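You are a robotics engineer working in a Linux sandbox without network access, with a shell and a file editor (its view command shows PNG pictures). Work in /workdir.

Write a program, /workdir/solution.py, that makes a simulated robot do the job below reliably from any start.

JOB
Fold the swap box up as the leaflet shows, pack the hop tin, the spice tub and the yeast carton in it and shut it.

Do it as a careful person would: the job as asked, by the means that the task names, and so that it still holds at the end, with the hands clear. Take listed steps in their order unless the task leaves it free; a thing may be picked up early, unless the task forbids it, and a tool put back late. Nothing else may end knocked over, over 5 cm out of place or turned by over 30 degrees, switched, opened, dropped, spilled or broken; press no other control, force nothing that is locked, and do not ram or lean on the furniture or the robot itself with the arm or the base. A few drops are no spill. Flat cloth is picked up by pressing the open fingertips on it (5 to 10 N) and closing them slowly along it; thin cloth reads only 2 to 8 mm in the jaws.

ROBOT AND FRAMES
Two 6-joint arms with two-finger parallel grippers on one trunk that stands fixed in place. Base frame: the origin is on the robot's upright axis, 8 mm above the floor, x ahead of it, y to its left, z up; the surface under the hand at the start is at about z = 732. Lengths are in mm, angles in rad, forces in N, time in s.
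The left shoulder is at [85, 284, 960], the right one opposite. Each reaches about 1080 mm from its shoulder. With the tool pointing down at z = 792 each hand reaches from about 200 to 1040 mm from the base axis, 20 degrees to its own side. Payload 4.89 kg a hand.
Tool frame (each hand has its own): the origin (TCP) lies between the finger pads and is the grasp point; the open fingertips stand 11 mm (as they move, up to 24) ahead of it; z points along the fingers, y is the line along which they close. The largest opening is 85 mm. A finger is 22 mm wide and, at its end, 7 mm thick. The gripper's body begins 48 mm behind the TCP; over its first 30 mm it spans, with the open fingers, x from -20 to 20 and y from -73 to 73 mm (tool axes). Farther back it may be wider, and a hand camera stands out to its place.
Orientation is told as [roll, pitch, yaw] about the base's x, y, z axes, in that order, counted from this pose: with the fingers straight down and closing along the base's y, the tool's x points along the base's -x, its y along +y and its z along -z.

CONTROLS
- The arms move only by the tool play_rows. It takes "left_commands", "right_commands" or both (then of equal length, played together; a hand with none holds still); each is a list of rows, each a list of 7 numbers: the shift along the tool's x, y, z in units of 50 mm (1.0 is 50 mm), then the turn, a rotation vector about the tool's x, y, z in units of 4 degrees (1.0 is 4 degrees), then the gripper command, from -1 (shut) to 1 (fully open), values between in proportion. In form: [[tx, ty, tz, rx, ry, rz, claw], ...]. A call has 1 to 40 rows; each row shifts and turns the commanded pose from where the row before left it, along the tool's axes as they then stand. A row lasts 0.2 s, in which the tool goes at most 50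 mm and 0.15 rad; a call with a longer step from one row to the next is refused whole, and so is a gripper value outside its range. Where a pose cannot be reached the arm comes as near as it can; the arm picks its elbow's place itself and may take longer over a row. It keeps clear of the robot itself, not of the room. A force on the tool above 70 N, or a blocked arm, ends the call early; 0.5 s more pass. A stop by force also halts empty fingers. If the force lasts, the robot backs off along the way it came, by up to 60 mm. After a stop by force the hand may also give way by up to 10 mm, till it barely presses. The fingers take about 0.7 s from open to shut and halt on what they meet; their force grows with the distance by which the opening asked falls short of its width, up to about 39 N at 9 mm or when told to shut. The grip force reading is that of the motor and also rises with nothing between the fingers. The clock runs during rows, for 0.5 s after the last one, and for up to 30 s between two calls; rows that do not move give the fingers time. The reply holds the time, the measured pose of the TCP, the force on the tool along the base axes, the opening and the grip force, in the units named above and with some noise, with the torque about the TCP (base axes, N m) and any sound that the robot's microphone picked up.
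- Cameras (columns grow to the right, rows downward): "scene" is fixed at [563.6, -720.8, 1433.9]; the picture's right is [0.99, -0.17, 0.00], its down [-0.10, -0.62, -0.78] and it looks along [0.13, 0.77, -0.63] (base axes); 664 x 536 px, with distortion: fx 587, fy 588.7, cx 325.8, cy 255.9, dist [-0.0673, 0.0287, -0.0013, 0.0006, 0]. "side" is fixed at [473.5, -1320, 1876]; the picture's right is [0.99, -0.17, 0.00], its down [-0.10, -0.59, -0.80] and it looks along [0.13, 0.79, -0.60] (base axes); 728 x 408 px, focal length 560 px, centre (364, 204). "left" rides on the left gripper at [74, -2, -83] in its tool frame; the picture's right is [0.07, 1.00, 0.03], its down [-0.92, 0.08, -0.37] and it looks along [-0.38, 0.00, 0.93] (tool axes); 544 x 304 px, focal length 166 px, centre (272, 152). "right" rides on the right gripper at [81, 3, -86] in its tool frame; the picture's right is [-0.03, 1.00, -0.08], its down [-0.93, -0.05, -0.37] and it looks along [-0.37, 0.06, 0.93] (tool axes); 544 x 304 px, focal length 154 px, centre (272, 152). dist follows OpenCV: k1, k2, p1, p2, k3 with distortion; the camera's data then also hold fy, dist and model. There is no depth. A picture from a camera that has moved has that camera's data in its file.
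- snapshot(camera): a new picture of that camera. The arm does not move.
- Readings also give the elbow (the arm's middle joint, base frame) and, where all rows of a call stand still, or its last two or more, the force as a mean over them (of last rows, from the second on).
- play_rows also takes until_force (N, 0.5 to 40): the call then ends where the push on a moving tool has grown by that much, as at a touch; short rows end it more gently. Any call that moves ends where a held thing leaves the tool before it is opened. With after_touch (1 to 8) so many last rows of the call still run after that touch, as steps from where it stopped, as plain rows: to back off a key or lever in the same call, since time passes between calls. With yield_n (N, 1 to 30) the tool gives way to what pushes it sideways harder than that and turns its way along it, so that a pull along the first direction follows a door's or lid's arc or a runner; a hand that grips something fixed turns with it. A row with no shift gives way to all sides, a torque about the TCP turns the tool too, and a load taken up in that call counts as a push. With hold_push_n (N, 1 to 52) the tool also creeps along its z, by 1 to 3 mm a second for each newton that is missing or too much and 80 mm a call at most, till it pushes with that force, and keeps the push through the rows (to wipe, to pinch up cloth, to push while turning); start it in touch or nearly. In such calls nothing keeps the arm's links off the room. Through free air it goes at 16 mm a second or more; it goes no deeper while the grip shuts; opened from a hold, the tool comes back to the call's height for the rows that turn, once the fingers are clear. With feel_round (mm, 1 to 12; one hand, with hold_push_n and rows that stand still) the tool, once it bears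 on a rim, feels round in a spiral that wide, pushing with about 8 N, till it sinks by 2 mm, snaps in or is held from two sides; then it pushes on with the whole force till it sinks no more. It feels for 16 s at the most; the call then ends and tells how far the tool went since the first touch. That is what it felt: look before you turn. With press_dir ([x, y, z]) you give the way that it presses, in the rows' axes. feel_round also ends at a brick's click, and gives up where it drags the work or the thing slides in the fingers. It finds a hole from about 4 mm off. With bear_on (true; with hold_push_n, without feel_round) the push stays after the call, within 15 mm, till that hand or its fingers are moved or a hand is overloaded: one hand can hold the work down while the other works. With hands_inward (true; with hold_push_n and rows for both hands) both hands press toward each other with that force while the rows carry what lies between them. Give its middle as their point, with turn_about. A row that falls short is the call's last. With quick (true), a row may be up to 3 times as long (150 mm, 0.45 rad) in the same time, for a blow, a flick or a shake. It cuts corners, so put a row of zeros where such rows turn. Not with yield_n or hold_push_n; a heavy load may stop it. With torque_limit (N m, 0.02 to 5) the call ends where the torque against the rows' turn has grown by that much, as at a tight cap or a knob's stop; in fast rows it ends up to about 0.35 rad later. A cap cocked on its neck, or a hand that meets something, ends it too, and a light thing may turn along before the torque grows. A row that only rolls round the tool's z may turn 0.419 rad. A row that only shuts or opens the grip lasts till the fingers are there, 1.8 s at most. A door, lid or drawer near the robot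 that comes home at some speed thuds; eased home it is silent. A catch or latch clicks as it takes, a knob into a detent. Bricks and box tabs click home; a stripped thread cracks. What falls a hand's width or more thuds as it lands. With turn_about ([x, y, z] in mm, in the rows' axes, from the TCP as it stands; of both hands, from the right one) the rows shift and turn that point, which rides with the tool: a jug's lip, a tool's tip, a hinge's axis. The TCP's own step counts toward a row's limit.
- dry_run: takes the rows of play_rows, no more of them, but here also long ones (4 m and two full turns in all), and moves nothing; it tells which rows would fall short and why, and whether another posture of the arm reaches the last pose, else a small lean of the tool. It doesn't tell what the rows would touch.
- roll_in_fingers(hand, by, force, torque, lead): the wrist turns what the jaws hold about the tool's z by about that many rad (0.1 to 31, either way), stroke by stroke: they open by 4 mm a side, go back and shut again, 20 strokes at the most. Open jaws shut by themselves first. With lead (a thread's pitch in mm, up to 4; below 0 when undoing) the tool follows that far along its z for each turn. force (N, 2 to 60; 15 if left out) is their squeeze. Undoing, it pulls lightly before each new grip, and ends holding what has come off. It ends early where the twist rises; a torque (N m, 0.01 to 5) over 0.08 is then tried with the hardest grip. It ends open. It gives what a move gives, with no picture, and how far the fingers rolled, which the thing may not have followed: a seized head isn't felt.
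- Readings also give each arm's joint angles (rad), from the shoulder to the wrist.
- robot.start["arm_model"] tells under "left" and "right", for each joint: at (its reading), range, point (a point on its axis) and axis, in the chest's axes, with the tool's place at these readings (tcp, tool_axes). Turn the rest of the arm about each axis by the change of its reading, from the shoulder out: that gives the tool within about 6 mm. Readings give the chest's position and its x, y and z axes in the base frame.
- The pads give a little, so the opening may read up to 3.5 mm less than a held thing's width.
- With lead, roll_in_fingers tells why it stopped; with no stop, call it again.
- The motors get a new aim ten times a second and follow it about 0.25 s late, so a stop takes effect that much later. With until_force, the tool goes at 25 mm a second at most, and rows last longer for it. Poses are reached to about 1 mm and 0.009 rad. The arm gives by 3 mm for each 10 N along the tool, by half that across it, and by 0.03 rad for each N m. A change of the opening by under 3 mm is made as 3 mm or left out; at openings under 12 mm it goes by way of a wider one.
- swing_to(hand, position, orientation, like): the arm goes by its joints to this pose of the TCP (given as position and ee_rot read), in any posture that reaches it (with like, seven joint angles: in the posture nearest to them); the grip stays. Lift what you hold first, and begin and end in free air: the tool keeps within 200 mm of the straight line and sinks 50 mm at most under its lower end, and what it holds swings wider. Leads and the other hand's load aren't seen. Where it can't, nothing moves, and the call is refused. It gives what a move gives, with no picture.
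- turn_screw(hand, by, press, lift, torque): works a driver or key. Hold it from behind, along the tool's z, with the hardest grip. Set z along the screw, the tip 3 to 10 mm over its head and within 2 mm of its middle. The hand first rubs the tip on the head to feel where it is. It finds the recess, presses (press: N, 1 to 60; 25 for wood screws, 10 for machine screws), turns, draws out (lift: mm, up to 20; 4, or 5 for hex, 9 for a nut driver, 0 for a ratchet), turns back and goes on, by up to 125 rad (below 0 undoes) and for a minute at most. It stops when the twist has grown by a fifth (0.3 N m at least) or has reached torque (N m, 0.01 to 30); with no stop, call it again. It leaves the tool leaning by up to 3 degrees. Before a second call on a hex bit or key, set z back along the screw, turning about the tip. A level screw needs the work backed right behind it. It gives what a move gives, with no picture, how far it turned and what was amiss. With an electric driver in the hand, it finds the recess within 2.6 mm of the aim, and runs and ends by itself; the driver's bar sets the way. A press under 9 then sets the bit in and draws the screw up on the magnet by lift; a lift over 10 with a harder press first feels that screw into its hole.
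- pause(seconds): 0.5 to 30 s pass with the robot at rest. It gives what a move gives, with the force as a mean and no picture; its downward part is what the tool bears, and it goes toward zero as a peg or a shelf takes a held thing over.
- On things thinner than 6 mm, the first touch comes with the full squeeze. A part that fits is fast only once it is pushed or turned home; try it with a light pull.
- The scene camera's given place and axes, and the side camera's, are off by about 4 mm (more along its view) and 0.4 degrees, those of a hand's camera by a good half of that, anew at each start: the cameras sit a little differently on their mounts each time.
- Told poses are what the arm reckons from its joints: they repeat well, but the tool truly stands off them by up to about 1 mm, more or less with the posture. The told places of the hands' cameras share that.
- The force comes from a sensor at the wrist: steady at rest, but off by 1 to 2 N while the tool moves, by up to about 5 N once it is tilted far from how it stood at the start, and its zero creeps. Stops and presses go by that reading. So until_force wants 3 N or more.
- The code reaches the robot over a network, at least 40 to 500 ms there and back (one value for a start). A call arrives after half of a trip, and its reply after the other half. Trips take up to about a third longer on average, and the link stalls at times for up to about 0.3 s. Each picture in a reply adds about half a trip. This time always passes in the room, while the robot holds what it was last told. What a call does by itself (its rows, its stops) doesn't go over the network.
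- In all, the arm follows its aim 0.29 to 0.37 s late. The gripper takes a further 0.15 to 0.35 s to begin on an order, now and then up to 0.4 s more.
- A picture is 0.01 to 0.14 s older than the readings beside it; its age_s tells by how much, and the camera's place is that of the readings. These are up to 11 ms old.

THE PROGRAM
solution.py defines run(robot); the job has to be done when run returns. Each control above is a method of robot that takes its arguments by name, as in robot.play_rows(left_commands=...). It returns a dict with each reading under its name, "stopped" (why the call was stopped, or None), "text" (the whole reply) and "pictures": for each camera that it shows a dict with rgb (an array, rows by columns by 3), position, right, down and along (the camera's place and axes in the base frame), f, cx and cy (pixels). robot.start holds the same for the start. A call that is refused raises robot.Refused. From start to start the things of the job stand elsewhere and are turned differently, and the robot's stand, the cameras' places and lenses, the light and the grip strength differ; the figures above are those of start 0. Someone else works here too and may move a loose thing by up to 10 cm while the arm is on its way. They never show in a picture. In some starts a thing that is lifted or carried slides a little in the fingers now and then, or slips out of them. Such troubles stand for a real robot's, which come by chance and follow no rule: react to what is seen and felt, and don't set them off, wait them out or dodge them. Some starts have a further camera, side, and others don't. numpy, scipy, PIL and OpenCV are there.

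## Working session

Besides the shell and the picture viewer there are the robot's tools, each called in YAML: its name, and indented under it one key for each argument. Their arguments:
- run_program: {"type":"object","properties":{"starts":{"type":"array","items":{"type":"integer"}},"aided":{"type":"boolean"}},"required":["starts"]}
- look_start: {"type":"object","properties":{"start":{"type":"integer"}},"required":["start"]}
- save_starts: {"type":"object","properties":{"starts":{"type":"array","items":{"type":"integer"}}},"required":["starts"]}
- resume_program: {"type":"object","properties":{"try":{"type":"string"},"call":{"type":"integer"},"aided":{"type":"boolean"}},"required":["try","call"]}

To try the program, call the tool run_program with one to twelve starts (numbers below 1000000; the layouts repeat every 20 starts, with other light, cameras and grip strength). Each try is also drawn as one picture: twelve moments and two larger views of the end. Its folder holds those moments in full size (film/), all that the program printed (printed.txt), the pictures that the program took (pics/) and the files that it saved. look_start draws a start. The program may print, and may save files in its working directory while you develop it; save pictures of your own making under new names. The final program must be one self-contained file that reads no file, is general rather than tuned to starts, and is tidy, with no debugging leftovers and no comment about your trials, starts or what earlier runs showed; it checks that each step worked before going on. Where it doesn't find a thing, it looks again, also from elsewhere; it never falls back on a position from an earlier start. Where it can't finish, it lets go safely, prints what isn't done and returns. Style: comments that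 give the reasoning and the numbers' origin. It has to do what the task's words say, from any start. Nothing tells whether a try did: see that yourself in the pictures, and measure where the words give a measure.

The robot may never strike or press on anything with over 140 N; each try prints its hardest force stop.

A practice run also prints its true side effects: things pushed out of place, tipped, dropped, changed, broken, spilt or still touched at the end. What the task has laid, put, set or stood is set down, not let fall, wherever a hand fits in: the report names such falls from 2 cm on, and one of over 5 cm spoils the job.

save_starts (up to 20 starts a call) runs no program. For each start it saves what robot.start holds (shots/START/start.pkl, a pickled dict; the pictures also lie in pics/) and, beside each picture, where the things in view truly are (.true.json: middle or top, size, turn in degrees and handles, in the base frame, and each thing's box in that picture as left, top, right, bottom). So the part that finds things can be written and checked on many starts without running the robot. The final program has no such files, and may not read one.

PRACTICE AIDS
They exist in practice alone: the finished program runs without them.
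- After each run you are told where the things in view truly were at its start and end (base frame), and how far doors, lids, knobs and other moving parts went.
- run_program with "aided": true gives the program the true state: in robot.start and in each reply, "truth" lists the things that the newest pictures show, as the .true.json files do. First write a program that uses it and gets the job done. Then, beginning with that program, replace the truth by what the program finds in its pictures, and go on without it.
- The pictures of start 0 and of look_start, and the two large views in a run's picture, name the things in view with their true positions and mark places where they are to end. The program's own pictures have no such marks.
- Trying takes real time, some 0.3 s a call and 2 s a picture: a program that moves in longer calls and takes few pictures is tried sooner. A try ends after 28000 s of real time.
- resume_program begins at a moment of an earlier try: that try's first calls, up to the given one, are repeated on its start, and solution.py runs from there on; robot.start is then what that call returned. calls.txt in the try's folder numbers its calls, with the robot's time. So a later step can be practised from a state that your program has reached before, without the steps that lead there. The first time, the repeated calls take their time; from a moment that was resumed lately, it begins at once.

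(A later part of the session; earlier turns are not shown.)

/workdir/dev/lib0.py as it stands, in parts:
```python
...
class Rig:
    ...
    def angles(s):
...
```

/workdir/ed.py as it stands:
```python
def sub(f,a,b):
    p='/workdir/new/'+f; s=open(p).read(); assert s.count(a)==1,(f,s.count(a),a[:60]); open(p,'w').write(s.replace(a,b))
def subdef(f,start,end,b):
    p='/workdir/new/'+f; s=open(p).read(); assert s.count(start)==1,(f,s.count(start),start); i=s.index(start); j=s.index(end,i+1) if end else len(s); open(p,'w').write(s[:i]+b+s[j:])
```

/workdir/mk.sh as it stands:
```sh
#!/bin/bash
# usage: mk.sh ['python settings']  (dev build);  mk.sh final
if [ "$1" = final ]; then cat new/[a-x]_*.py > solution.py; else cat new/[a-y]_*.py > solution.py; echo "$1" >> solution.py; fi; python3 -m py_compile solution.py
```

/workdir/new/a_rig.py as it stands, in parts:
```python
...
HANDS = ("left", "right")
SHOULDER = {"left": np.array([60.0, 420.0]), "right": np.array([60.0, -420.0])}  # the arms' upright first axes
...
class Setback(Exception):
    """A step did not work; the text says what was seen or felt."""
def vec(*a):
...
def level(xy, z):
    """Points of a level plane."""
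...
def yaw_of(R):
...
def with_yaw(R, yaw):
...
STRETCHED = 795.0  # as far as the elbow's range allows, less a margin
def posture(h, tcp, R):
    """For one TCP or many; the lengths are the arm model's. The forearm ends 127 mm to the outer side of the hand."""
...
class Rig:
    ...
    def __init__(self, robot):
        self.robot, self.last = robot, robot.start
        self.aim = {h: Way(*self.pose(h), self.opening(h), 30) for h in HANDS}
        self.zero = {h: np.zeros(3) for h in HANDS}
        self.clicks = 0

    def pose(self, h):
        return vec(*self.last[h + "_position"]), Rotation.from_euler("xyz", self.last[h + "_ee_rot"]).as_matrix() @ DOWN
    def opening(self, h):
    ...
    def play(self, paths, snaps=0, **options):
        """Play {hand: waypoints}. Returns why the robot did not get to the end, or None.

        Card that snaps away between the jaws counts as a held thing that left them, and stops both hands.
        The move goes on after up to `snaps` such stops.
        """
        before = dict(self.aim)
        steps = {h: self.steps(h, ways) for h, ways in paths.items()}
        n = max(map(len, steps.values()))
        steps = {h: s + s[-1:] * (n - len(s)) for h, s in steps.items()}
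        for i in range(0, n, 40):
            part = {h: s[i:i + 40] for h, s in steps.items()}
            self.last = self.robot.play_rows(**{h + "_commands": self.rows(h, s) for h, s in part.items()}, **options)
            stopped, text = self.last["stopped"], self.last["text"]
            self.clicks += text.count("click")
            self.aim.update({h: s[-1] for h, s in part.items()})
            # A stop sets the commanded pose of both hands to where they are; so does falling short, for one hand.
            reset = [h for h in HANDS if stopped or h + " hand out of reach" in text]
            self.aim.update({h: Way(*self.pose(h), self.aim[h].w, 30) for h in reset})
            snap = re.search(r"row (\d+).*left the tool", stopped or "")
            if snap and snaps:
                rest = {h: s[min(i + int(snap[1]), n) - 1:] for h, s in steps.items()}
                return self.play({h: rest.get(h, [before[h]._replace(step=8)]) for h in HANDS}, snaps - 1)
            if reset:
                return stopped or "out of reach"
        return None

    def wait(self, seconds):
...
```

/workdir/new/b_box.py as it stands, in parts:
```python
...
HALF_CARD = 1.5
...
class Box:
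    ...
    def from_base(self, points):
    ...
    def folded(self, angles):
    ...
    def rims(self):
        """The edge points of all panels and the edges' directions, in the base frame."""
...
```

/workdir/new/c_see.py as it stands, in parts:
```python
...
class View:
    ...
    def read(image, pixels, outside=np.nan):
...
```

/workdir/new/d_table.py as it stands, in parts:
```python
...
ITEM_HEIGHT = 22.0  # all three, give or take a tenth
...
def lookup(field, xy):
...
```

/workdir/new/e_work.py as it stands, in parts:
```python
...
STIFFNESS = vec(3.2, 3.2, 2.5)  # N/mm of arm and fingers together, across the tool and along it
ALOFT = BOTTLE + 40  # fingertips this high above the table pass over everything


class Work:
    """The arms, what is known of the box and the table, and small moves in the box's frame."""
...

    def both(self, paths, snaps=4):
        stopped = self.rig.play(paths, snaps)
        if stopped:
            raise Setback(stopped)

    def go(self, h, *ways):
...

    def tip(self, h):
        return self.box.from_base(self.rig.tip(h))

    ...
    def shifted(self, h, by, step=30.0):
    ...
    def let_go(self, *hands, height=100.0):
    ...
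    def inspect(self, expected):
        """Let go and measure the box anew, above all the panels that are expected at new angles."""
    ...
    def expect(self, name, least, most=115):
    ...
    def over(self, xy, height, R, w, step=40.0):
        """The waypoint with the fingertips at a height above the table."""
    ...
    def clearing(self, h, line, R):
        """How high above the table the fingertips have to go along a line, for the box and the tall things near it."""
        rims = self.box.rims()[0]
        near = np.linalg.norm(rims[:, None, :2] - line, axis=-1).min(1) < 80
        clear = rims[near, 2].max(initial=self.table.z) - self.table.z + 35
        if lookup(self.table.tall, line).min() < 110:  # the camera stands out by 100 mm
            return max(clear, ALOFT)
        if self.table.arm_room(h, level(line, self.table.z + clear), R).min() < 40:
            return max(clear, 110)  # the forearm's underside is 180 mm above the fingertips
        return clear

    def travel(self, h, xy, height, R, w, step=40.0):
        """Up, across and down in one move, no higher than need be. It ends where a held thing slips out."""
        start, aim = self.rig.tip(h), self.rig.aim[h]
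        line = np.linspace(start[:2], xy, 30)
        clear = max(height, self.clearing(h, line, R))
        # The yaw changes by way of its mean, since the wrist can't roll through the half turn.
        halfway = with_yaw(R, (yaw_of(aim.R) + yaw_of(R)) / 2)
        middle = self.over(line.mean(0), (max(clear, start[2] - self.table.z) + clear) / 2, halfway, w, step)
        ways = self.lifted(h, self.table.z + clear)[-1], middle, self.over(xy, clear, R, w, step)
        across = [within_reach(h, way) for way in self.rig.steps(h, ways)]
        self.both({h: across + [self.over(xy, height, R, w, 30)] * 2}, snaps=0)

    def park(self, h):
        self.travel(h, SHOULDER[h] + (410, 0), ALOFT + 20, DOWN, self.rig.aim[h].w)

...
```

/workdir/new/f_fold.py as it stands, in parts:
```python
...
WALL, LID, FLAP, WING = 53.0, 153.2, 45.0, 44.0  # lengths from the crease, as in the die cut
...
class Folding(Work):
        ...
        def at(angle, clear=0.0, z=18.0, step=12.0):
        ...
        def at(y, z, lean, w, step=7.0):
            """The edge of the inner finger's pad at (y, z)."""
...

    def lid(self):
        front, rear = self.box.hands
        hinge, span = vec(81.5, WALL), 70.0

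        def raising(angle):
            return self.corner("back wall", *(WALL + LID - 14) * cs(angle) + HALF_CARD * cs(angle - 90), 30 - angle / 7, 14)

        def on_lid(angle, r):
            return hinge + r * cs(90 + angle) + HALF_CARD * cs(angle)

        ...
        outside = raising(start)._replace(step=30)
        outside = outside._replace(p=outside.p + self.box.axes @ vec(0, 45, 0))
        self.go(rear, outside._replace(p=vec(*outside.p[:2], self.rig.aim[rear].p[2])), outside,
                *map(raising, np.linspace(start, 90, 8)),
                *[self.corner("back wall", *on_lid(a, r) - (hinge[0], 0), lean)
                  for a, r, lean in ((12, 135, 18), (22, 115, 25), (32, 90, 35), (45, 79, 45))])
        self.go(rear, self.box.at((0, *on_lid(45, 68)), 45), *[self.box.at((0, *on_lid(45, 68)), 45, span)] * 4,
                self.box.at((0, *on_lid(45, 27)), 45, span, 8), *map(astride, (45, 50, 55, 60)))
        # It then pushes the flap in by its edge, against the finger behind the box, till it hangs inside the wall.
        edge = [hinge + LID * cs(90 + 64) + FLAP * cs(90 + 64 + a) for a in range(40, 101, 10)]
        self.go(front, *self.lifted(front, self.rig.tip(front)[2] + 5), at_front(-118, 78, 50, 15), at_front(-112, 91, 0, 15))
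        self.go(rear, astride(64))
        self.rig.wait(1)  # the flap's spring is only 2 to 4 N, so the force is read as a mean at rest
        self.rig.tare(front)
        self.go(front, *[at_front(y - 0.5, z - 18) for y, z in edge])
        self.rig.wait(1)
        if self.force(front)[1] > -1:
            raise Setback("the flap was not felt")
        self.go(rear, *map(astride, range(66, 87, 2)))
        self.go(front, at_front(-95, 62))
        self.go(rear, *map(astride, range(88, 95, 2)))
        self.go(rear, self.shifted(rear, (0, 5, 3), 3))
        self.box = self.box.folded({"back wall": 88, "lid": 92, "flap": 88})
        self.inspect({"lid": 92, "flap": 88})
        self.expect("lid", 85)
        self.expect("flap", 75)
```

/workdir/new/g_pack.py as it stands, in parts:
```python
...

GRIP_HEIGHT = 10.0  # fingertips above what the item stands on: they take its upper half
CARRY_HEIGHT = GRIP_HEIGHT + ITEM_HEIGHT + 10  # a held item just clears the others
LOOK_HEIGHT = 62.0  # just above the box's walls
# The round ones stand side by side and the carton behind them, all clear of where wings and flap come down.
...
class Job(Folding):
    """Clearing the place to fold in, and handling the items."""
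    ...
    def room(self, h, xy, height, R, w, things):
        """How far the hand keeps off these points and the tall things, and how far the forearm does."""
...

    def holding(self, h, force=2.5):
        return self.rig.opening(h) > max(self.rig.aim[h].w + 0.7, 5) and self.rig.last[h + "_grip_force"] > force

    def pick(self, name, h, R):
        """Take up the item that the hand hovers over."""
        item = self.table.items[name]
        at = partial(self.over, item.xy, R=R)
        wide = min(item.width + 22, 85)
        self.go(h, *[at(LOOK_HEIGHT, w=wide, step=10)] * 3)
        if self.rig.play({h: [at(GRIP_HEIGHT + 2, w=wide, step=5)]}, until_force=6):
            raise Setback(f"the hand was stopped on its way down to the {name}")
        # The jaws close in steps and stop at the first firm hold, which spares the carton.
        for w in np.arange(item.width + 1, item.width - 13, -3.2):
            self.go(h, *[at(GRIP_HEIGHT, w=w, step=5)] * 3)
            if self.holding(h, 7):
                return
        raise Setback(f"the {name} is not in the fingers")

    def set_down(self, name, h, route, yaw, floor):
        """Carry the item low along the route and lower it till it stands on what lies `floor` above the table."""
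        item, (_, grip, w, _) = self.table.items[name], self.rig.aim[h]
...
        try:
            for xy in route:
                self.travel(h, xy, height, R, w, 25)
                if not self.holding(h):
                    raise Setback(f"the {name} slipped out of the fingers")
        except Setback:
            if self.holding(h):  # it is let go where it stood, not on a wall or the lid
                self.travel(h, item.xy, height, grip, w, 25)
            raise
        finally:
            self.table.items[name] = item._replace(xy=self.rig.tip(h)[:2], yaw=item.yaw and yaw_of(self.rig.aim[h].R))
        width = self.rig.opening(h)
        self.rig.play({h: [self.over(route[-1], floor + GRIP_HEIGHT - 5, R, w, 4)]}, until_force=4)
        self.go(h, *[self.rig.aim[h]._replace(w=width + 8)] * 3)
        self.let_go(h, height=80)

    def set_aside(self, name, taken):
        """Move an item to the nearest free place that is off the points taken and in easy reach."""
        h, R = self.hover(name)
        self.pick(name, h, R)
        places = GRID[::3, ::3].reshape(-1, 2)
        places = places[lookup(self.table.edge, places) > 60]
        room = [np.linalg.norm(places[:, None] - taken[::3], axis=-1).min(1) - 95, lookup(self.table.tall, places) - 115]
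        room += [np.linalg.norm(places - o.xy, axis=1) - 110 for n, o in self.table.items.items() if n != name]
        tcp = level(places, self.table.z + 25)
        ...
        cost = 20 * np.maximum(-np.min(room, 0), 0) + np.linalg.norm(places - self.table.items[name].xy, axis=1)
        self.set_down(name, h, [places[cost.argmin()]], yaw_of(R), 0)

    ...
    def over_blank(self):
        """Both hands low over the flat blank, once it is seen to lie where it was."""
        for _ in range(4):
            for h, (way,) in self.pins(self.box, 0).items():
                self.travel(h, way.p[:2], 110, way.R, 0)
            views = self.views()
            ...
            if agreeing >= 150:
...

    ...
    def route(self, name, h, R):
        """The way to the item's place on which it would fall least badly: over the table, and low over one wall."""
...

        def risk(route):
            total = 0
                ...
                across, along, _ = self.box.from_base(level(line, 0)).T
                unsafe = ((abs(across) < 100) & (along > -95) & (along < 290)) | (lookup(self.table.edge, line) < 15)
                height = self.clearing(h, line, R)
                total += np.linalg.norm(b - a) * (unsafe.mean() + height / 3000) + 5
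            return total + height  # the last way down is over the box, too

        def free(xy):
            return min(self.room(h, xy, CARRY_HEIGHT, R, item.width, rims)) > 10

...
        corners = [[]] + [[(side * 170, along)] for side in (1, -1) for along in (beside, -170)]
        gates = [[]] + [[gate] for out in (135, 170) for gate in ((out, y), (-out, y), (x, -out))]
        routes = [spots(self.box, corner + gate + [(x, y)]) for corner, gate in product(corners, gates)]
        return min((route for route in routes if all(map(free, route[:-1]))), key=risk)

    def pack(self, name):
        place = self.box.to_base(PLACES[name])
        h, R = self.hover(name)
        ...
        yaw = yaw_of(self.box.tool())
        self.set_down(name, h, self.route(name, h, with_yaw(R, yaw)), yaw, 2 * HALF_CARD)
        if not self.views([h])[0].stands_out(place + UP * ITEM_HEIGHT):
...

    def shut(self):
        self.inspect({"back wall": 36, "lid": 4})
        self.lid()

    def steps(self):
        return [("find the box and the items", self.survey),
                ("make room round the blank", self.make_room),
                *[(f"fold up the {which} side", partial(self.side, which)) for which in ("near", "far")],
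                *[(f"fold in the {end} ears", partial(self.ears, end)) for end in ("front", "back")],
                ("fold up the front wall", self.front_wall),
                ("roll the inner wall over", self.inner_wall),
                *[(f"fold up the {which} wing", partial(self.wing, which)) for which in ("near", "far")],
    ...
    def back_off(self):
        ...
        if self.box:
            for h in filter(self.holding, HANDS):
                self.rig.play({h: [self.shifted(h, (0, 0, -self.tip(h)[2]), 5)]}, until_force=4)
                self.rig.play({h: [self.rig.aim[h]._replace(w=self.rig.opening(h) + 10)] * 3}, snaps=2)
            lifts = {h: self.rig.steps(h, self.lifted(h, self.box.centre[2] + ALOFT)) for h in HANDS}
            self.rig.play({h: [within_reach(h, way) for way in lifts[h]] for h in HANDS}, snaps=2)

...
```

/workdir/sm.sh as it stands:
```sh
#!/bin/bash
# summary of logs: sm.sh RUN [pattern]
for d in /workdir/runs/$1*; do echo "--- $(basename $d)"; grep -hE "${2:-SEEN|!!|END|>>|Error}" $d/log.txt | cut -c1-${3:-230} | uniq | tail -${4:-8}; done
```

View /workdir/tmp/a.png

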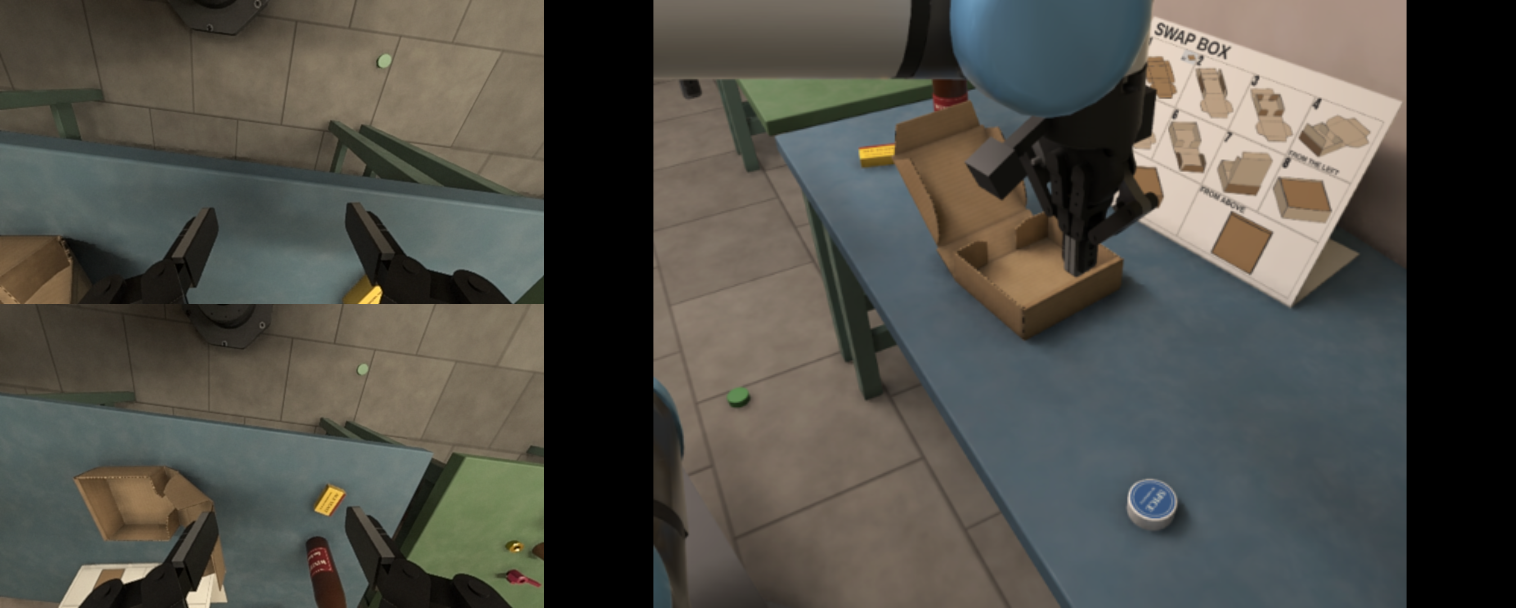

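```bash
cd /workdir && cat > /tmp/e4.py <<'EOF'
exec(open('/workdir/ed.py').read())
sub('e_work.py','''    def both(self, paths, snaps=4):
        stopped = self.rig.play(paths, snaps)''','''    def both(self, paths):
        stopped = self.rig.play(paths, snaps=4)''')
sub('e_work.py',' It ends where a held thing slips out."""','"""')
sub('e_work.py','''        self.both({h: across + [self.over(xy, height, R, w, 30)] * 2}, snaps=0)''','''        self.go(h, *across, *[self.over(xy, height, R, w, 30)] * 2)''')
sub('e_work.py','SHOULDER[h] + (410, 0), ALOFT','vec(450, 520 * np.sign(SHOULDER[h][1])), ALOFT')
sub('a_rig.py','''        self.clicks = 0
''','''        self.clicks = 0
        self.carrier = None  # the hand that should have an item in it
''')
sub('a_rig.py','''    def tip(self, h):
''','''    def holding(self, force=2.5):
        h = self.carrier
        return h and self.opening(h) > self.aim[h].w + 0.7 and self.last[h + "_grip_force"] > force

    def tip(self, h):
''')
sub('a_rig.py','''        Card that snaps away between the jaws counts as a held thing that left them, and stops both hands.
        The move goes on after up to `snaps` such stops.
''','''        Card that snaps away between the jaws, or an item that slides a little in them, counts as a held thing
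        that left them, and stops both hands. The move goes on after up to `snaps` such stops, unless an item is lost.
''')
sub('a_rig.py','if snap and snaps:','if snap and snaps and (self.holding() or not self.carrier):')
subdef('g_pack.py','    def holding(self','    def pick(','')
sub('g_pack.py','''        for w in np.arange(item.width + 1''','''        self.rig.carrier = h
        for w in np.arange(item.width + 1''')
sub('g_pack.py','if self.holding(h, 7):','if self.rig.holding(7):')
sub('g_pack.py','if not self.holding(h):','if not self.rig.holding():')
sub('g_pack.py','if self.holding(h):  #','if self.rig.holding():  #')
sub('g_pack.py','''        width = self.rig.opening(h)
        self.rig.play({h: [self.over(route[-1], floor + GRIP_HEIGHT - 5, R, w, 4)]}, until_force=4)
        self.go(h, *[self.rig.aim[h]._replace(w=width + 8)] * 3)
        self.let_go(h, height=80)
''','''        self.release(h, floor)
        self.let_go(h, height=80)
''')
sub('g_pack.py','''    def set_down(self, name, h, route, yaw, floor):
        """Carry the item low along the route and lower it till it stands on what lies `floor` above the table."""
''','''    def release(self, h, floor):
        """Lower the item till it stands on what lies `floor` above the table, and open the jaws a little."""
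        width, height = self.rig.opening(h), self.rig.tip(h)[2] - self.table.z
        for _ in range(3):  # a slide in the fingers also ends the move
            low = self.shifted(h, (0, 0, floor + GRIP_HEIGHT - 6 - self.rig.tip(h)[2] + self.table.z), 4)
            if "left the tool" not in (self.rig.play({h: [low]}, until_force=4) or ""):
                break
        self.rig.carrier = None
        self.rig.play({h: [self.rig.aim[h]._replace(w=width + 8)] * 3}, snaps=2)

    def set_down(self, name, h, route, yaw, floor):
        """Carry the item low along the route and stand it at its end."""
''')
sub('g_pack.py','width, height = self.rig.opening(h), self.rig.tip(h)[2] - self.table.z','width = self.rig.opening(h)')
sub('g_pack.py','''            for h in filter(self.holding, HANDS):
                self.rig.play({h: [self.shifted(h, (0, 0, -self.tip(h)[2]), 5)]}, until_force=4)
                self.rig.play({h: [self.rig.aim[h]._replace(w=self.rig.opening(h) + 10)] * 3}, snaps=2)
''','''            self.rig.wait(1)
            if self.rig.holding():
                self.release(self.rig.carrier, 0)
            self.rig.carrier = None
''')
subdef('g_pack.py','        def free(xy):','        routes = ','''        def free(xy):
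            """On the table, in reach, and clear of the other hand and of all things."""
            stretch = posture(h, self.over(xy, CARRY_HEIGHT, R, item.width).p, R).stretch
            other = self.rig.tip(HANDS[h == "left"])[:2]
            return (lookup(self.table.edge, xy) > 35 and 200 < stretch < STRETCHED and np.linalg.norm(xy - other) > 250
                    and min(self.room(h, xy, CARRY_HEIGHT, R, item.width, rims)) > 10)

        beside = min(self.box.from_base(level(item.xy, 0))[1], 370)
        corners = [[]] + [[corner] for corner in product((170, 135, -135, -170), (beside, -170))]
        gates = [[]] + [[gate] for out in (135, 170) for gate in ((out, y), (-out, y), (x, -out))]
''')
sub('g_pack.py','''                unsafe = ((abs(across) < 100) & (along > -95) & (along < 290)) | (lookup(self.table.edge, line) < 15)
                height = self.clearing(h, line, R)
''','''                height = self.clearing(h, line, R)
                unsafe = (abs(across) < 100) & (along > -95) & (along < 290)
                unsafe |= lookup(self.table.edge, line) < 20 + height / 10
''')
sub('g_pack.py','''        self.inspect({"back wall": 36, "lid": 4})
        self.lid()
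''','''        self.inspect({"back wall": 36, "lid": 4})
        if self.box.angles["back wall"] + self.box.angles["lid"] < 150:
            self.tuck_lid()
        else:  # only a flap that is already inside keeps the lid that low
            self.press_lid()
        self.box = self.box.folded({"back wall": 88, "lid": 92, "flap": 88})
        self.inspect({"lid": 92, "flap": 88})
        self.expect("lid", 85)
        self.expect("flap", 75)
''')
sub('g_pack.py','''        for _ in range(4):
            try:
                step()''','''        for _ in range(5):
            try:
                step()''')
sub('f_fold.py','''    def lid(self):
''','''    def tuck_lid(self):
        """The rear hand brings the lid over while the front hand pins the box."""
''')
sub('f_fold.py','# It then pushes the flap in by its edge, against','# The front hand pushes the flap in by its edge, against')
subdef('f_fold.py','''        self.box = self.box.folded({"back wall": 88, "lid": 92, "flap": 88})''',None,'''
    def press_lid(self):
        """Push a lid that is tucked in but stands high down till it is level."""
        rear = self.box.hands[1]
        self.go(rear, *[self.box.at((0, -25, 110))] * 2)
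        self.rig.play({rear: [self.box.at((0, -25, WALL - 6), step=5)]}, until_force=15)
''')
EOF
python3 /tmp/e4.py; ./mk.sh; python3 t/t22.py | tail -12;  sed -n '/def release/,/def set_aside/p' new/g_pack.py
```

```text
    def release(self, h, floor):
        """Lower the item till it stands on what lies `floor` above the table, and open the jaws a little."""
        width = self.rig.opening(h)
        for _ in range(3):  # a slide in the fingers also ends the move
            low = self.shifted(h, (0, 0, floor + GRIP_HEIGHT - 6 - self.rig.tip(h)[2] + self.table.z), 4)
            if "left the tool" not in (self.rig.play({h: [low]}, until_force=4) or ""):
                break
        self.rig.carrier = None
        self.rig.play({h: [self.rig.aim[h]._replace(w=width + 8)] * 3}, snaps=2)

    def set_down(self, name, h, route, yaw, floor):
        """Carry the item low along the route and stand it at its end."""
        item, (_, grip, w, _) = self.table.items[name], self.rig.aim[h]
        height, R = floor + CARRY_HEIGHT, with_yaw(grip, yaw)
        try:
            for xy in route:
                self.travel(h, xy, height, R, w, 25)
                if not self.rig.holding():
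                    raise Setback(f"the {name} slipped out of the fingers")
        except Setback:
            if self.rig.holding():  # it is let go where it stood, not on a wall or the lid
                self.travel(h, item.xy, height, grip, w, 25)
            raise
        finally:
            self.table.items[name] = item._replace(xy=self.rig.tip(h)[:2], yaw=item.yaw and yaw_of(self.rig.aim[h].R))
        self.release(h, floor)
        self.let_go(h, height=80)

    def set_aside(self, name, taken):Traceback (most recent call last):
  File "/workdir/t/t22.py", line 11, in <module>
    h,R=j.best_grip(n); R=with_yaw(R,yaw_of(j.box.tool())); r=j.route(n,h,R); pts=[t.items[n].xy,*r]
                                                              ~~~~~~~^^^^^^^
  File "/workdir/new/g_pack.py", line 246, in route
    return min((route for route in routes if all(map(free, route[:-1]))), key=risk)
  File "/workdir/new/g_pack.py", line 246, in <genexpr>
    return min((route for route in routes if all(map(free, route[:-1]))), key=risk)
                                             ~~~^^^^^^^^^^^^^^^^^^^^^^^
  File "/workdir/new/g_pack.py", line 238, in free
    other = self.rig.tip(HANDS[h == "left"])[:2]
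            ^^^^^^^^
AttributeError: 'Job' object has no attribute 'rig'
```

```bash
cd /workdir && cat > /tmp/e5.py <<'EOF'
exec(open('/workdir/ed.py').read())
sub('g_pack.py','''GRIP_HEIGHT = 10.0  # fingertips above what the item stands on: they take its upper half
CARRY_HEIGHT = GRIP_HEIGHT + ITEM_HEIGHT + 10  # a held item just clears the others
''','')
sub('e_work.py','''pass over everything
''','''pass over everything
GRIP_HEIGHT = 10.0  # fingertips above what an item stands on: they take its upper half
CARRY_HEIGHT = GRIP_HEIGHT + ITEM_HEIGHT + 10  # a held item just clears the others
''')
sub('e_work.py','clear = rims[near, 2].max(initial=self.table.z) - self.table.z + 35','clear = max(rims[near, 2].max(initial=0) - self.table.z + 35, CARRY_HEIGHT)')
subdef('g_pack.py','    def release(self','    def set_aside(','''    def release(self, h):
        """Lower the item till it stands, and open the jaws a little."""
        width, (_, R, w, _) = self.rig.opening(h), self.rig.aim[h]
        low = self.over(self.rig.tip(h)[:2], GRIP_HEIGHT - 5, R, w, 4)
        for _ in range(3):  # a slide in the fingers ends the move as a touch does
            if "left the tool" not in (self.rig.play({h: [low]}, until_force=4) or ""):
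                break
        self.rig.carrier = None
        self.rig.play({h: [self.rig.aim[h]._replace(w=width + 8)] * 3}, snaps=2)

    def set_down(self, name, h, route, yaw):
        """Carry the item low along the route and stand it at its end."""
        item, (_, grip, w, _) = self.table.items[name], self.rig.aim[h]
        heights = [CARRY_HEIGHT] * (len(route) - 1) + [GRIP_HEIGHT + 20]
        try:
            for xy, height in zip(route, heights):
                self.travel(h, xy, height, with_yaw(grip, yaw), w, 25)
                if not self.rig.holding():
                    raise Setback(f"the {name} slipped out of the fingers")
        except Setback:
            if self.rig.holding():  # it is let go where it stood, not on a wall or the lid
                self.travel(h, item.xy, heights[-1], grip, w, 25)
            raise
        finally:
            self.table.items[name] = item._replace(xy=self.rig.tip(h)[:2], yaw=item.yaw and yaw_of(self.rig.aim[h].R))
        self.release(h)
        self.let_go(h, height=80)

''')
sub('g_pack.py','yaw_of(R), 0)','yaw_of(R))')
sub('g_pack.py',', yaw, 2 * HALF_CARD)',', yaw)')
EOF
python3 /tmp/e5.py; sed -i 's/^    out=\[\]/    out=[]; import types; j.rig=types.SimpleNamespace(tip=lambda h: vec(450,520*np.sign(SHOULDER[h][1]),0))/' t/t22.py; ./mk.sh; python3 t/t22.py | tail -12
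cat > t/x2.py <<'EOF'
_tuck = Job.tuck_lid
_go = Job.go
def go(self, h, *ways):
    if sys._getframe(1).f_code.co_name == 'tuck_lid' and len(ways) == 11 and h == self.box.hands[1] and not SHOWN.get('forced') and self.box.mirrored and ways[0].w > 60:
        SHOWN['forced'] = 1; _go(self, h, *ways[:8]); raise Setback('forced')
    _go(self, h, *ways)
Job.go = go
EOF
./mk.sh "$(cat t/x2.py)"
```

```text
100 (-121,-270)^275 (-40,-170)^91 | (-12,-265)^91 | (-16,410)^110 (-135,370)^275 (-135,45)^275 
101 (-51,-380)^91 | (-160,-224)^42 (40,-170)^91 | (-96,445)^42 (170,370)^187 (135,45)^90 
102 (136,553)^42 (170,370)^187 (135,-11)^91 | (-168,-240)^42 (135,-170)^91 (135,-11)^91 | (180,368)^42 (170,45)^90 
104 (56,422)^42 (135,370)^208 (170,-11)^91 | (141,-283)^91 (135,-11)^91 | (-107,-455)^275 (170,-455)^42 (170,45)^90 
105 (-138,378)^216 (-135,-11)^91 | (-59,-291)^42 (135,-170)^91 (135,-11)^91 | (-64,498)^42 (-135,370)^216 (-135,45)^90 
106 (-68,540)^42 (135,370)^217 (135,-11)^91 | (-17,-309)^42 (135,-170)^91 (135,-11)^91 | (-148,-284)^110 (135,-170)^91 (135,45)^90 
107 (-226,317)^275 | (112,-381)^91 (135,-11)^91 | (-7,457)^216 (135,45)^90 
108 (-21,-399)^42 (-40,-170)^91 | (70,515)^275 (170,370)^42 (170,-11)^91 | (-3,-315)^42 (135,-170)^91 (135,45)^90 
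109 (13,465)^42 (135,370)^221 (135,-11)^91 | (-122,-280)^42 (135,-170)^91 (135,-11)^91 | (6,-385)^42 (135,-170)^91 (135,45)^107 
117 (85,429)^216 (135,-11)^91 | (118,-278)^91 (135,-11)^91 | (234,-200)^42 (170,45)^90 
119 (61,-323)^42 (-40,-170)^91 | (-120,-284)^42 (40,-170)^91 | (163,372)^42 (170,370)^42 (170,45)^90 
Counter({91: 43, 90: 18, 275: 3, 103: 1, 107: 1}) 33.27749013900757
```

run_program:
  starts: [217,227,213]
  aided: true

```text
start 217: the program ran to its end; ended at 663 s after 277 calls; force stops 0; side effects: none; picture: runs/060_start217/film.png
truly, at the start (base frame, mm): swap box middle [470.0, 146.0, 743.0], turned -164.0 degrees; hop tin middle [484.0, -231.0, 753.0], turned -18.0 degrees; swap box inside top [471.0, 145.0, 744.0], turned -164.0 degrees; spice tub middle [440.0, 473.0, 753.0], turned 88.0 degrees; yeast carton middle [324.0, 394.0, 751.0], turned -31.0 degrees; swap box lid middle [527.0, -57.0, 743.0], turned to 0.0 degrees (shut 90.0, open 0.0); swap box inner wall middle [425.0, 308.0, 743.0], turned to -0.0 degrees (shut 90.0, open 0.0); swap box left lid wing middle [627.0, -33.0, 743.0], turned to 0.0 degrees (shut 90.0, open 0.0); swap box back wall middle [500.0, 42.0, 743.0], turned to -0.0 degrees (shut 90.0, open 0.0); swap box wall top middle [433.0, 279.0, 743.0], turned to -0.0 degrees (shut 90.0, open 0.0); swap box lid flap middle [554.0, -152.0, 743.0], turned to 0.0 degrees (shut 90.0, open 0.0); swap box left back ear middle [608.0, 73.0, 743.0], turned to 0.0 degrees (shut 90.0, open 0.0); swap box left front ear middle [550.0, 280.0, 743.0], turned to -0.0 degrees (shut 90.0, open 0.0); swap box right lid wing middle [430.0, -88.0, 743.0], turned to 0.0 degrees (shut 90.0, open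 0.0); swap box front wall middle [441.0, 250.0, 743.0], turned to -0.0 degrees (shut 90.0, open 0.0); swap box right back ear middle [391.0, 12.0, 743.0], turned to 0.0 degrees (shut 90.0, open 0.0)
truly, at the end (base frame, mm): swap box middle [558.0, 197.0, 743.0], turned -178.0 degrees; hop tin middle [594.0, 208.0, 756.0], turned -15.0 degrees; swap box inside top [558.0, 195.0, 744.0], turned -178.0 degrees; spice tub middle [515.0, 206.0, 756.0], turned 89.0 degrees; yeast carton middle [559.0, 151.0, 754.0], turned 2.0 degrees; swap box wall top middle [556.0, 276.0, 796.0], turned to 94.7 degrees (shut 90.0, open 0.0); swap box lid middle [558.0, 190.0, 792.0], turned to 94.7 degrees (shut 90.0, open 0.0); swap box back wall middle [560.0, 114.0, 769.0], turned to 87.8 degrees (shut 90.0, open 0.0); swap box front wall middle [556.0, 279.0, 769.0], turned to 89.5 degrees (shut 90.0, open 0.0); swap box inner wall middle [556.0, 272.0, 769.0], turned to 84.5 degrees (shut 90.0, open 0.0); swap box lid flap middle [556.0, 267.0, 767.0], turned to 85.0 degrees (shut 90.0, open 0.0); swap box right back ear middle [503.0, 117.0, 769.0], turned to 89.5 degrees (shut 90.0, open 0.0); swap box left back ear middle [618.0, 120.0, 769.0], turned to 89.5 degrees (shut 90.0, open 0.0); swap box right front ear middle [499.0, 274.0, 769.0], turned to 89.6 degrees (shut 90.0, open 0.0); swap box left front ear middle [613.0, 277.0, 769.0], turned to 89.6 degrees (shut 90.0, open 0.0); swap box right lid wing middle [478.0, 190.0, 772.0], turned to 96.1 degrees (shut 90.0, open 0.0)
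truly, parts that move: swap box lid turns from 90 (shut) to 0 (open) degrees: 0 at the start, 0 to 94.7 on the way, 94.7 at the end; swap box inner wall turns from 90 (shut) to 0 (open) degrees: -0 at the start, -1.4 to 111.2 on the way, 84.5 at the end; swap box left lid wing turns from 90 (shut) to 0 (open) degrees: 0 at the start, 0 to 160 on the way, 94.3 at the end; swap box back wall turns from 90 (shut) to 0 (open) degrees: -0 at the start, -0.1 to 90.5 on the way, 87.8 at the end; swap box wall top turns from 90 (shut) to 0 (open) degrees: -0 at the start, -0 to 97.8 on the way, 94.7 at the end; swap box lid flap turns from 90 (shut) to 0 (open) degrees: 0 at the start, 0 to 99.4 on the way, 85 at the end; swap box left back ear turns from 90 (shut) to 0 (open) degrees: 0 at the start, -42.7 to 145.5 on the way, 89.5 at the end; swap box left front ear turns from 90 (shut) to 0 (open) degrees: -0 at the start, -42.7 to 146 on the way, 89.6 at the end

start 227: the program ran to its end; ended at 829 s after 334 calls; force stops 0; side effects: none; picture: runs/060_start227/film.png
truly, at the start (base frame, mm): swap box middle [654.0, -229.0, 749.0], turned 31.0 degrees; hop tin middle [907.0, 169.0, 758.0], turned 85.0 degrees; swap box inside top [653.0, -227.0, 750.0], turned 31.0 degrees; spice tub middle [516.0, -501.0, 757.0], turned -171.0 degrees; yeast carton middle [712.0, 118.0, 757.0], turned -27.0 degrees; swap box right lid wing middle [630.0, 8.0, 749.0], turned to 0.0 degrees (shut 90.0, open 0.0); swap box lid flap middle [493.0, 36.0, 749.0], turned to 0.0 degrees (shut 90.0, open 0.0); swap box lid middle [544.0, -48.0, 749.0], turned to -0.0 degrees (shut 90.0, open 0.0); swap box right back ear middle [694.0, -78.0, 749.0],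 turned to 0.0 degrees (shut 90.0, open 0.0); swap box left side middle [557.0, -288.0, 749.0], turned to 0.0 degrees (shut 90.0, open 0.0); swap box back wall middle [597.0, -136.0, 749.0], turned to -0.0 degrees (shut 90.0, open 0.0); winter ale bottle middle [851.0, 299.0, 863.0], turned -22.0 degrees; swap box left back ear middle [501.0, -196.0, 749.0], turned to 0.0 degrees (shut 90.0, open 0.0); swap box left front ear middle [613.0, -379.0, 749.0], turned to -0.0 degrees (shut 90.0, open 0.0); swap box left lid wing middle [455.0, -99.0, 749.0], turned to 0.0 degrees (shut 90.0, open 0.0); swap box right side middle [750.0, -170.0, 749.0], turned to -0.0 degrees (shut 90.0, open 0.0)
truly, at the end (base frame, mm): swap box middle [658.0, -123.0, 749.0], turned -6.0 degrees; hop tin middle [702.0, -141.0, 761.0], turned 83.0 degrees; swap box inside top [658.0, -121.0, 750.0], turned -6.0 degrees; spice tub middle [615.0, -131.0, 760.0], turned -178.0 degrees; yeast carton middle [664.0, -89.0, 760.0], turned -4.0 degrees; swap box wall top middle [650.0, -201.0, 802.0], turned to 93.9 degrees (shut 90.0, open 0.0); swap box lid middle [659.0, -116.0, 799.0], turned to 94.4 degrees (shut 90.0, open 0.0); swap box front wall middle [650.0, -204.0, 775.0], turned to 89.5 degrees (shut 90.0, open 0.0); swap box inner wall middle [651.0, -197.0, 775.0], turned to 85.3 degrees (shut 90.0, open 0.0); swap box back wall middle [666.0, -41.0, 775.0], turned to 87.8 degrees (shut 90.0, open 0.0); swap box lid flap middle [651.0, -193.0, 774.0], turned to 85.4 degrees (shut 90.0, open 0.0); swap box left front ear middle [594.0, -195.0, 775.0], turned to 89.6 degrees (shut 90.0, open 0.0); swap box right front ear middle [707.0, -206.0, 775.0], turned to 89.6 degrees (shut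 90.0, open 0.0); swap box left back ear middle [609.0, -39.0, 775.0], turned to 89.5 degrees (shut 90.0, open 0.0); swap box right back ear middle [722.0, -50.0, 775.0], turned to 89.5 degrees (shut 90.0, open 0.0); swap box left lid wing middle [578.0, -111.0, 778.0], turned to 94.7 degrees (shut 90.0, open 0.0)
truly, parts that move: swap box right lid wing turns from 90 (shut) to 0 (open) degrees: 0 at the start, 0 to 160.8 on the way, 93.3 at the end; swap box lid flap turns from 90 (shut) to 0 (open) degrees: 0 at the start, 0 to 100.2 on the way, 85.4 at the end; swap box lid turns from 90 (shut) to 0 (open) degrees: -0 at the start, -0 to 94.4 on the way, 94.4 at the end; swap box right back ear turns from 90 (shut) to 0 (open) degrees: 0 at the start, -48.4 to 147.6 on the way, 89.5 at the end; swap box left side turns from 90 (shut) to 0 (open) degrees: 0 at the start, 0 to 152.3 on the way, 89.8 at the end; swap box back wall turns from 90 (shut) to 0 (open) degrees: -0 at the start, -0.1 to 90.5 on the way, 87.8 at the end; swap box left back ear turns from 90 (shut) to 0 (open) degrees: 0 at the start, -49.8 to 145.2 on the way, 89.5 at the end; swap box left front ear turns from 90 (shut) to 0 (open) degrees: -0 at the start, -49.8 to 147.3 on the way, 89.6 at the end

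start 213: the program ran to its end; ended at 688 s after 283 calls; force stops 0; side effects: none; picture: runs/060_start213/film.png
truly, at the start (base frame, mm): swap box middle [591.0, 248.0, 739.0], turned -172.0 degrees; hop tin middle [370.0, 385.0, 748.0], turned 153.0 degrees; swap box inside top [591.0, 246.0, 741.0], turned -172.0 degrees; spice tub middle [658.0, -179.0, 749.0], turned -128.0 degrees; yeast carton middle [311.0, 591.0, 747.0], turned 19.0 degrees; swap box right lid wing middle [518.0, 22.0, 739.0], turned to 0.0 degrees (shut 90.0, open 0.0); swap box right back ear middle [493.0, 126.0, 739.0], turned to 0.0 degrees (shut 90.0, open 0.0); swap box lid middle [619.0, 39.0, 739.0], turned to 0.0 degrees (shut 90.0, open 0.0); swap box back wall middle [605.0, 141.0, 739.0], turned to -0.0 degrees (shut 90.0, open 0.0); swap box right side middle [479.0, 233.0, 739.0], turned to -0.0 degrees (shut 90.0, open 0.0); swap box right front ear middle [464.0, 339.0, 739.0], turned to -0.0 degrees (shut 90.0, open 0.0); swap box inner wall middle [568.0, 414.0, 739.0], turned to -0.0 degrees (shut 90.0, open 0.0); swap box lid flap middle [633.0, -59.0, 739.0], turned to 0.0 degrees (shut 90.0, open 0.0); swap box wall top middle [572.0, 385.0, 739.0], turned to -0.0 degrees (shut 90.0, open 0.0); swap box front wall middle [576.0, 355.0, 739.0], turned to -0.0 degrees (shut 90.0, open 0.0); swap box left lid wing middle [721.0, 49.0, 739.0], turned to 0.0 degrees (shut 90.0, open 0.0)
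truly, at the end (base frame, mm): swap box middle [560.0, 228.0, 739.0], turned -166.0 degrees; hop tin middle [596.0, 244.0, 751.0], turned 168.0 degrees; swap box inside top [560.0, 226.0, 741.0], turned -166.0 degrees; spice tub middle [521.0, 226.0, 752.0], turned -114.0 degrees; yeast carton middle [572.0, 181.0, 750.0], turned 14.0 degrees; swap box wall top middle [541.0, 304.0, 792.0], turned to 94.8 degrees (shut 90.0, open 0.0); swap box lid middle [561.0, 221.0, 789.0], turned to 94.7 degrees (shut 90.0, open 0.0); swap box front wall middle [540.0, 307.0, 766.0], turned to 89.5 degrees (shut 90.0, open 0.0); swap box back wall middle [579.0, 148.0, 766.0], turned to 87.8 degrees (shut 90.0, open 0.0); swap box inner wall middle [542.0, 301.0, 765.0], turned to 84.4 degrees (shut 90.0, open 0.0); swap box lid flap middle [543.0, 296.0, 763.0], turned to 85.0 degrees (shut 90.0, open 0.0); swap box left front ear middle [597.0, 318.0, 766.0], turned to 89.6 degrees (shut 90.0, open 0.0); swap box right front ear middle [485.0, 291.0, 766.0], turned to 89.6 degrees (shut 90.0, open 0.0); swap box left back ear middle [634.0, 165.0, 766.0], turned to 89.5 degrees (shut 90.0, open 0.0); swap box right back ear middle [523.0, 138.0, 766.0], turned to 89.5 degrees (shut 90.0, open 0.0); swap box right lid wing middle [483.0, 204.0, 768.0], turned to 95.2 degrees (shut 90.0, open 0.0)
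truly, parts that move: swap box right lid wing turns from 90 (shut) to 0 (open) degrees: 0 at the start, 0 to 161.7 on the way, 95.2 at the end; swap box right back ear turns from 90 (shut) to 0 (open) degrees: 0 at the start, -57.5 to 147.7 on the way, 89.5 at the end; swap box lid turns from 90 (shut) to 0 (open) degrees: 0 at the start, 0 to 94.7 on the way, 94.7 at the end; swap box back wall turns from 90 (shut) to 0 (open) degrees: -0 at the start, -0.1 to 90.5 on the way, 87.8 at the end; swap box right side turns from 90 (shut) to 0 (open) degrees: -0 at the start, -0 to 154.5 on the way, 90 at the end; swap box right front ear turns from 90 (shut) to 0 (open) degrees: -0 at the start, -57.6 to 147.4 on the way, 89.6 at the end; swap box inner wall turns from 90 (shut) to 0 (open) degrees: -0 at the start, -0.1 to 110.9 on the way, 84.4 at the end; swap box lid flap turns from 90 (shut) to 0 (open) degrees: 0 at the start, 0 to 98.2 on the way, 85 at the end
```

```bash
cd /workdir; ./sm.sh 060 'FLAP|!!|END|thud|limit|press_lid|left the tool' 260 30
```

```text
--- 060_start213
   >> stopped in row 6 (left hand): the held thing left the tool; the commanded pose is now the measured one
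   >> stopped in row 4 (right hand): the held thing left the tool; the commanded pose is now the measured one
END t=687 real=1231 bw=88 fbe=90 ffe=90 fs=90 fwg=95 f=85 fw=90 iw=84 l=95 nbe=90 nfe=90 ns=90 nwg=95 wt=95 hop [-39.  -7.  12.] t0 spi [38. -7. 13.] t0 yea [-0. 49. 11.] t0
--- 060_start217
   >> stopped in row 4 (right hand): the held thing left the tool; the commanded pose is now the measured one
END t=663 real=1176 bw=88 fbe=90 ffe=90 fs=90 fwg=94 f=85 fw=90 iw=84 l=95 nbe=90 nfe=90 ns=90 nwg=96 wt=95 hop [-36. -10.  13.] t0 spi [ 43. -10.  13.] t0 yea [ 1. 46. 11.] t0
--- 060_start227
!! SETBACK forced
   >> stopped in row 2 (left hand): the held thing left the tool; the commanded pose is now the measured one
END t=828 real=1436 bw=88 fbe=90 ffe=90 fs=90 fwg=93 f=85 fw=90 iw=85 l=94 nbe=90 nfe=90 ns=90 nwg=95 wt=94 hop [-46. -13.  12.] t0 spi [ 42. -12.  11.] t0 yea [-2. 34. 11.] t0
```

```bash
cd /workdir && sed -n '/== 15/,$p' runs/060_start227/log.txt | sed -E 's/\[ +/[/g; s/ +/ /g' | cut -c1-170 | sed -n 15,48p; grep -E "set_down/travel" runs/060_start227/log.txt | sed -E 's/\[ +/[/g; s/ +/ /g; s/ BOX.*//' | cut -c1-110
```

```text
#306 766s shut/tuck_lid F [0.1 -80.3 58.8] [-0.6 -2.7 0.2] BOX [0.3 -2.4 1. 0.4]
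#307 768s shut/tuck_lid K [-0.4 50.8 57.6] [-1. 1.1 4.7] w71.2/1 f=100 l=80 BOX [0.3 -2.4 1. 0.4]
!! SETBACK forced
shut the lid: forced
#308 770s back_off K [-0.3 50.3 57.3] [-0.9 0.6 4.9] w71.2/2 BOX [0.3 -2.4 1. 0.4]
#309 772s back_off K [-0.2 50.6 274.8] [-0.7 -0.8 0.2] w69.9/0 F [0.6 -79.8 275.6] [0. 0.3 -0.2] bw=50 fbe=87 f=57 l=44 nbe=87 BOX [-0.3 2.7 1. 0.4]
== 15 shut the lid #309 t=772
#310 776s shut/inspect/look_down F [0.4 -109.4 222.8] [0.3 0.6 -0.1] K [0. 250.6 221.5] [-0.2 -0.1 0.1] BOX [-0.3 2.7 1. 0.4]
 SEEN 248 [0.2 -2. 1. 0. ] nfe 84/90 ffe 84/90 fwg 99/95 f 45/57 bw 71/50 l 10/44
#313 780s shut/tuck_lid/pin_front_wall F [-0.8 -92.1 22.6] [-0.4 -0.8 0. ] BOX [0.6 2. 1. 0. ]
#314 783s shut/tuck_lid/pin_front_wall F [-0.6 -70.4 69.3] [-0.7 1.6 0.4]
#315 785s shut/tuck_lid/pin_front_wall F [-0.1 -71.2 62.6] [5.7 0.7 24.1]
#316 786s shut/tuck_lid/pin_front_wall F [-0.1 -71.2 62.6] [5.5 0.9 23.8]
#317 792s shut/tuck_lid K [-4.2 44.4 130.2] [4.4 26.8 53.8] bw=68 fbe=96 l=57 BOX [-0.8 -3.8 1. -1. ]
#318 798s shut/tuck_lid K [0.7 54.4 66.8] [0.8 -0.1 3.5] w71.6/1 bw=87 fbe=90 l=62 nbe=90 BOX [-0.8 -3.8 1. -1. ]
#319 802s shut/tuck_lid F [-0.9 -123.2 90.7] [0.4 -1.9 -0.6] fwg=93 BOX [-0.8 -3.8 1. -1. ]
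#320 803s shut/tuck_lid K [-0.1 53.3 65.3] [0.4 0.2 3.1] w71.6/1 l=65 BOX [-0.8 -3.8 1. -1. ]
#321 805s shut/tuck_lid K [-0.1 53.3 65.2] [-0.3 -0.2 3.3] w71.6/0 BOX [-0.8 -3.8 1. -1. ]
#322 809s shut/tuck_lid F [-0.1 -80.5 58.6] [-0.6 -2.2 0.6] f=100 BOX [-0.8 -3.8 1. -1. ]
#323 810s shut/tuck_lid F [-0.1 -80.5 58.7] [-0.2 -2.2 0.5] BOX [-0.8 -3.8 1. -1. ]
#324 814s shut/tuck_lid K [-0.3 48.7 58.8] [3.3 2.1 12.7] w72.8/5 l=83 BOX [-1.8 -3.7 1. -1. ]
#325 816s shut/tuck_lid F [-0.2 -105.7 61.5] [0.3 0.6 -0.1] bw=90 f=95 BOX [-1.8 -3.7 1. -1. ]
#326 818s shut/tuck_lid K [-0.4 48.4 50.6] [0.6 2.3 5.7] w71.6/2 f=89 l=92 BOX [-1.8 -3.7 1. -1. ]
 >> stopped in row 2 (left hand): the held thing left the tool; the commanded pose is now the measured one
#327 819s shut/tuck_lid K [0.2 52.9 51.1] [-0. -1.2 2. ] w70.9/0 bw=88 f=85 l=94 BOX [-1.8 -3.7 1. -1. ]
#328 820s shut/tuck_lid K [0.2 53. 51.2] [0.2 -0.1 3. ] w70.9/1 F [-0.4 -105.7 61.5] [0.2 0.5 -0.2] BOX [-1.8 -3.7 1. -1. ]
#329 824s shut/inspect/look_down F [-0. -110.1 130.1] [0.4 -0.1 0. ] K [-0. 110.8 129.7] [0.4 -0.1 0. ] BOX [-1.8 -3.7 1. -1. ]
 SEEN 220 [-0.1 0.3 1. -0.5] ffe 84/90 fbe 85/90 fwg 99/93 f 88/85 l 92/94
#332 826s back_off F [0.8 -106.1 130.1] [0.4 0.1 0. ] K [2.8 114.8 129.6] [-0.1 -0.2 0.2]
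#333 828s back_off K [2.7 115. 274.3] [-0.2 0.3 -0.4] F [0.7 -106. 274.7] [-0.3 0.1 0.2]
The box is folded, packed and shut.
END t=828 real=1436 bw=88 fbe=90 ffe=90 fs=90 fwg=93 f=85 fw=90 iw=85 l=94 nbe=90 nfe=90 ns=90 nwg=95 wt=94 hop [-46. -13. 12.] t0 spi [42. -12. 11.] t0 yea [-2. 34. 11.]
#27 57s make_room/set_aside/set_down/travel K [-335.8 462.5 29. ] [0.3 -0.1 -0.1] w44.9/8
#241 616s pack/set_aside/set_down/travel K [-28. 343.1 28.9] [0.2 -0.3 -0.6] w54.9/18
#254 644s pack/set_down/travel K [133.7 -11.5 41.3] [-0.1 0.5 -1.1] w55.6/31
#255 648s pack/set_down/travel K [-41.1 -10.4 29.4] [0.2 0.3 -0.9] w55.6/31
#270 679s pack/set_down/travel F [135.4 -11.1 40.1] [0.2 -0.5 0.5] w49.1/19
#271 682s pack/set_down/travel F [39.6 -11. 28.8] [-0. -0.1 0. ] w49.1/19
#286 713s pack/set_down/travel K [135.5 45.7 40.8] [0.2 0.1 -0.2] w44.9/8
#287 716s pack/set_down/travel K [-0. 45.8 28.6] [-0.1 0. 0. ] w44.9/8
```

```bash
cd /workdir && ./mk.sh final && cp solution.py solution_061.py.txt && wc -l solution.py && python3 -m pyflakes solution.py 2>&1 | head
```

```text
1413 solution.py
python3.13: No module named pyflakes
```

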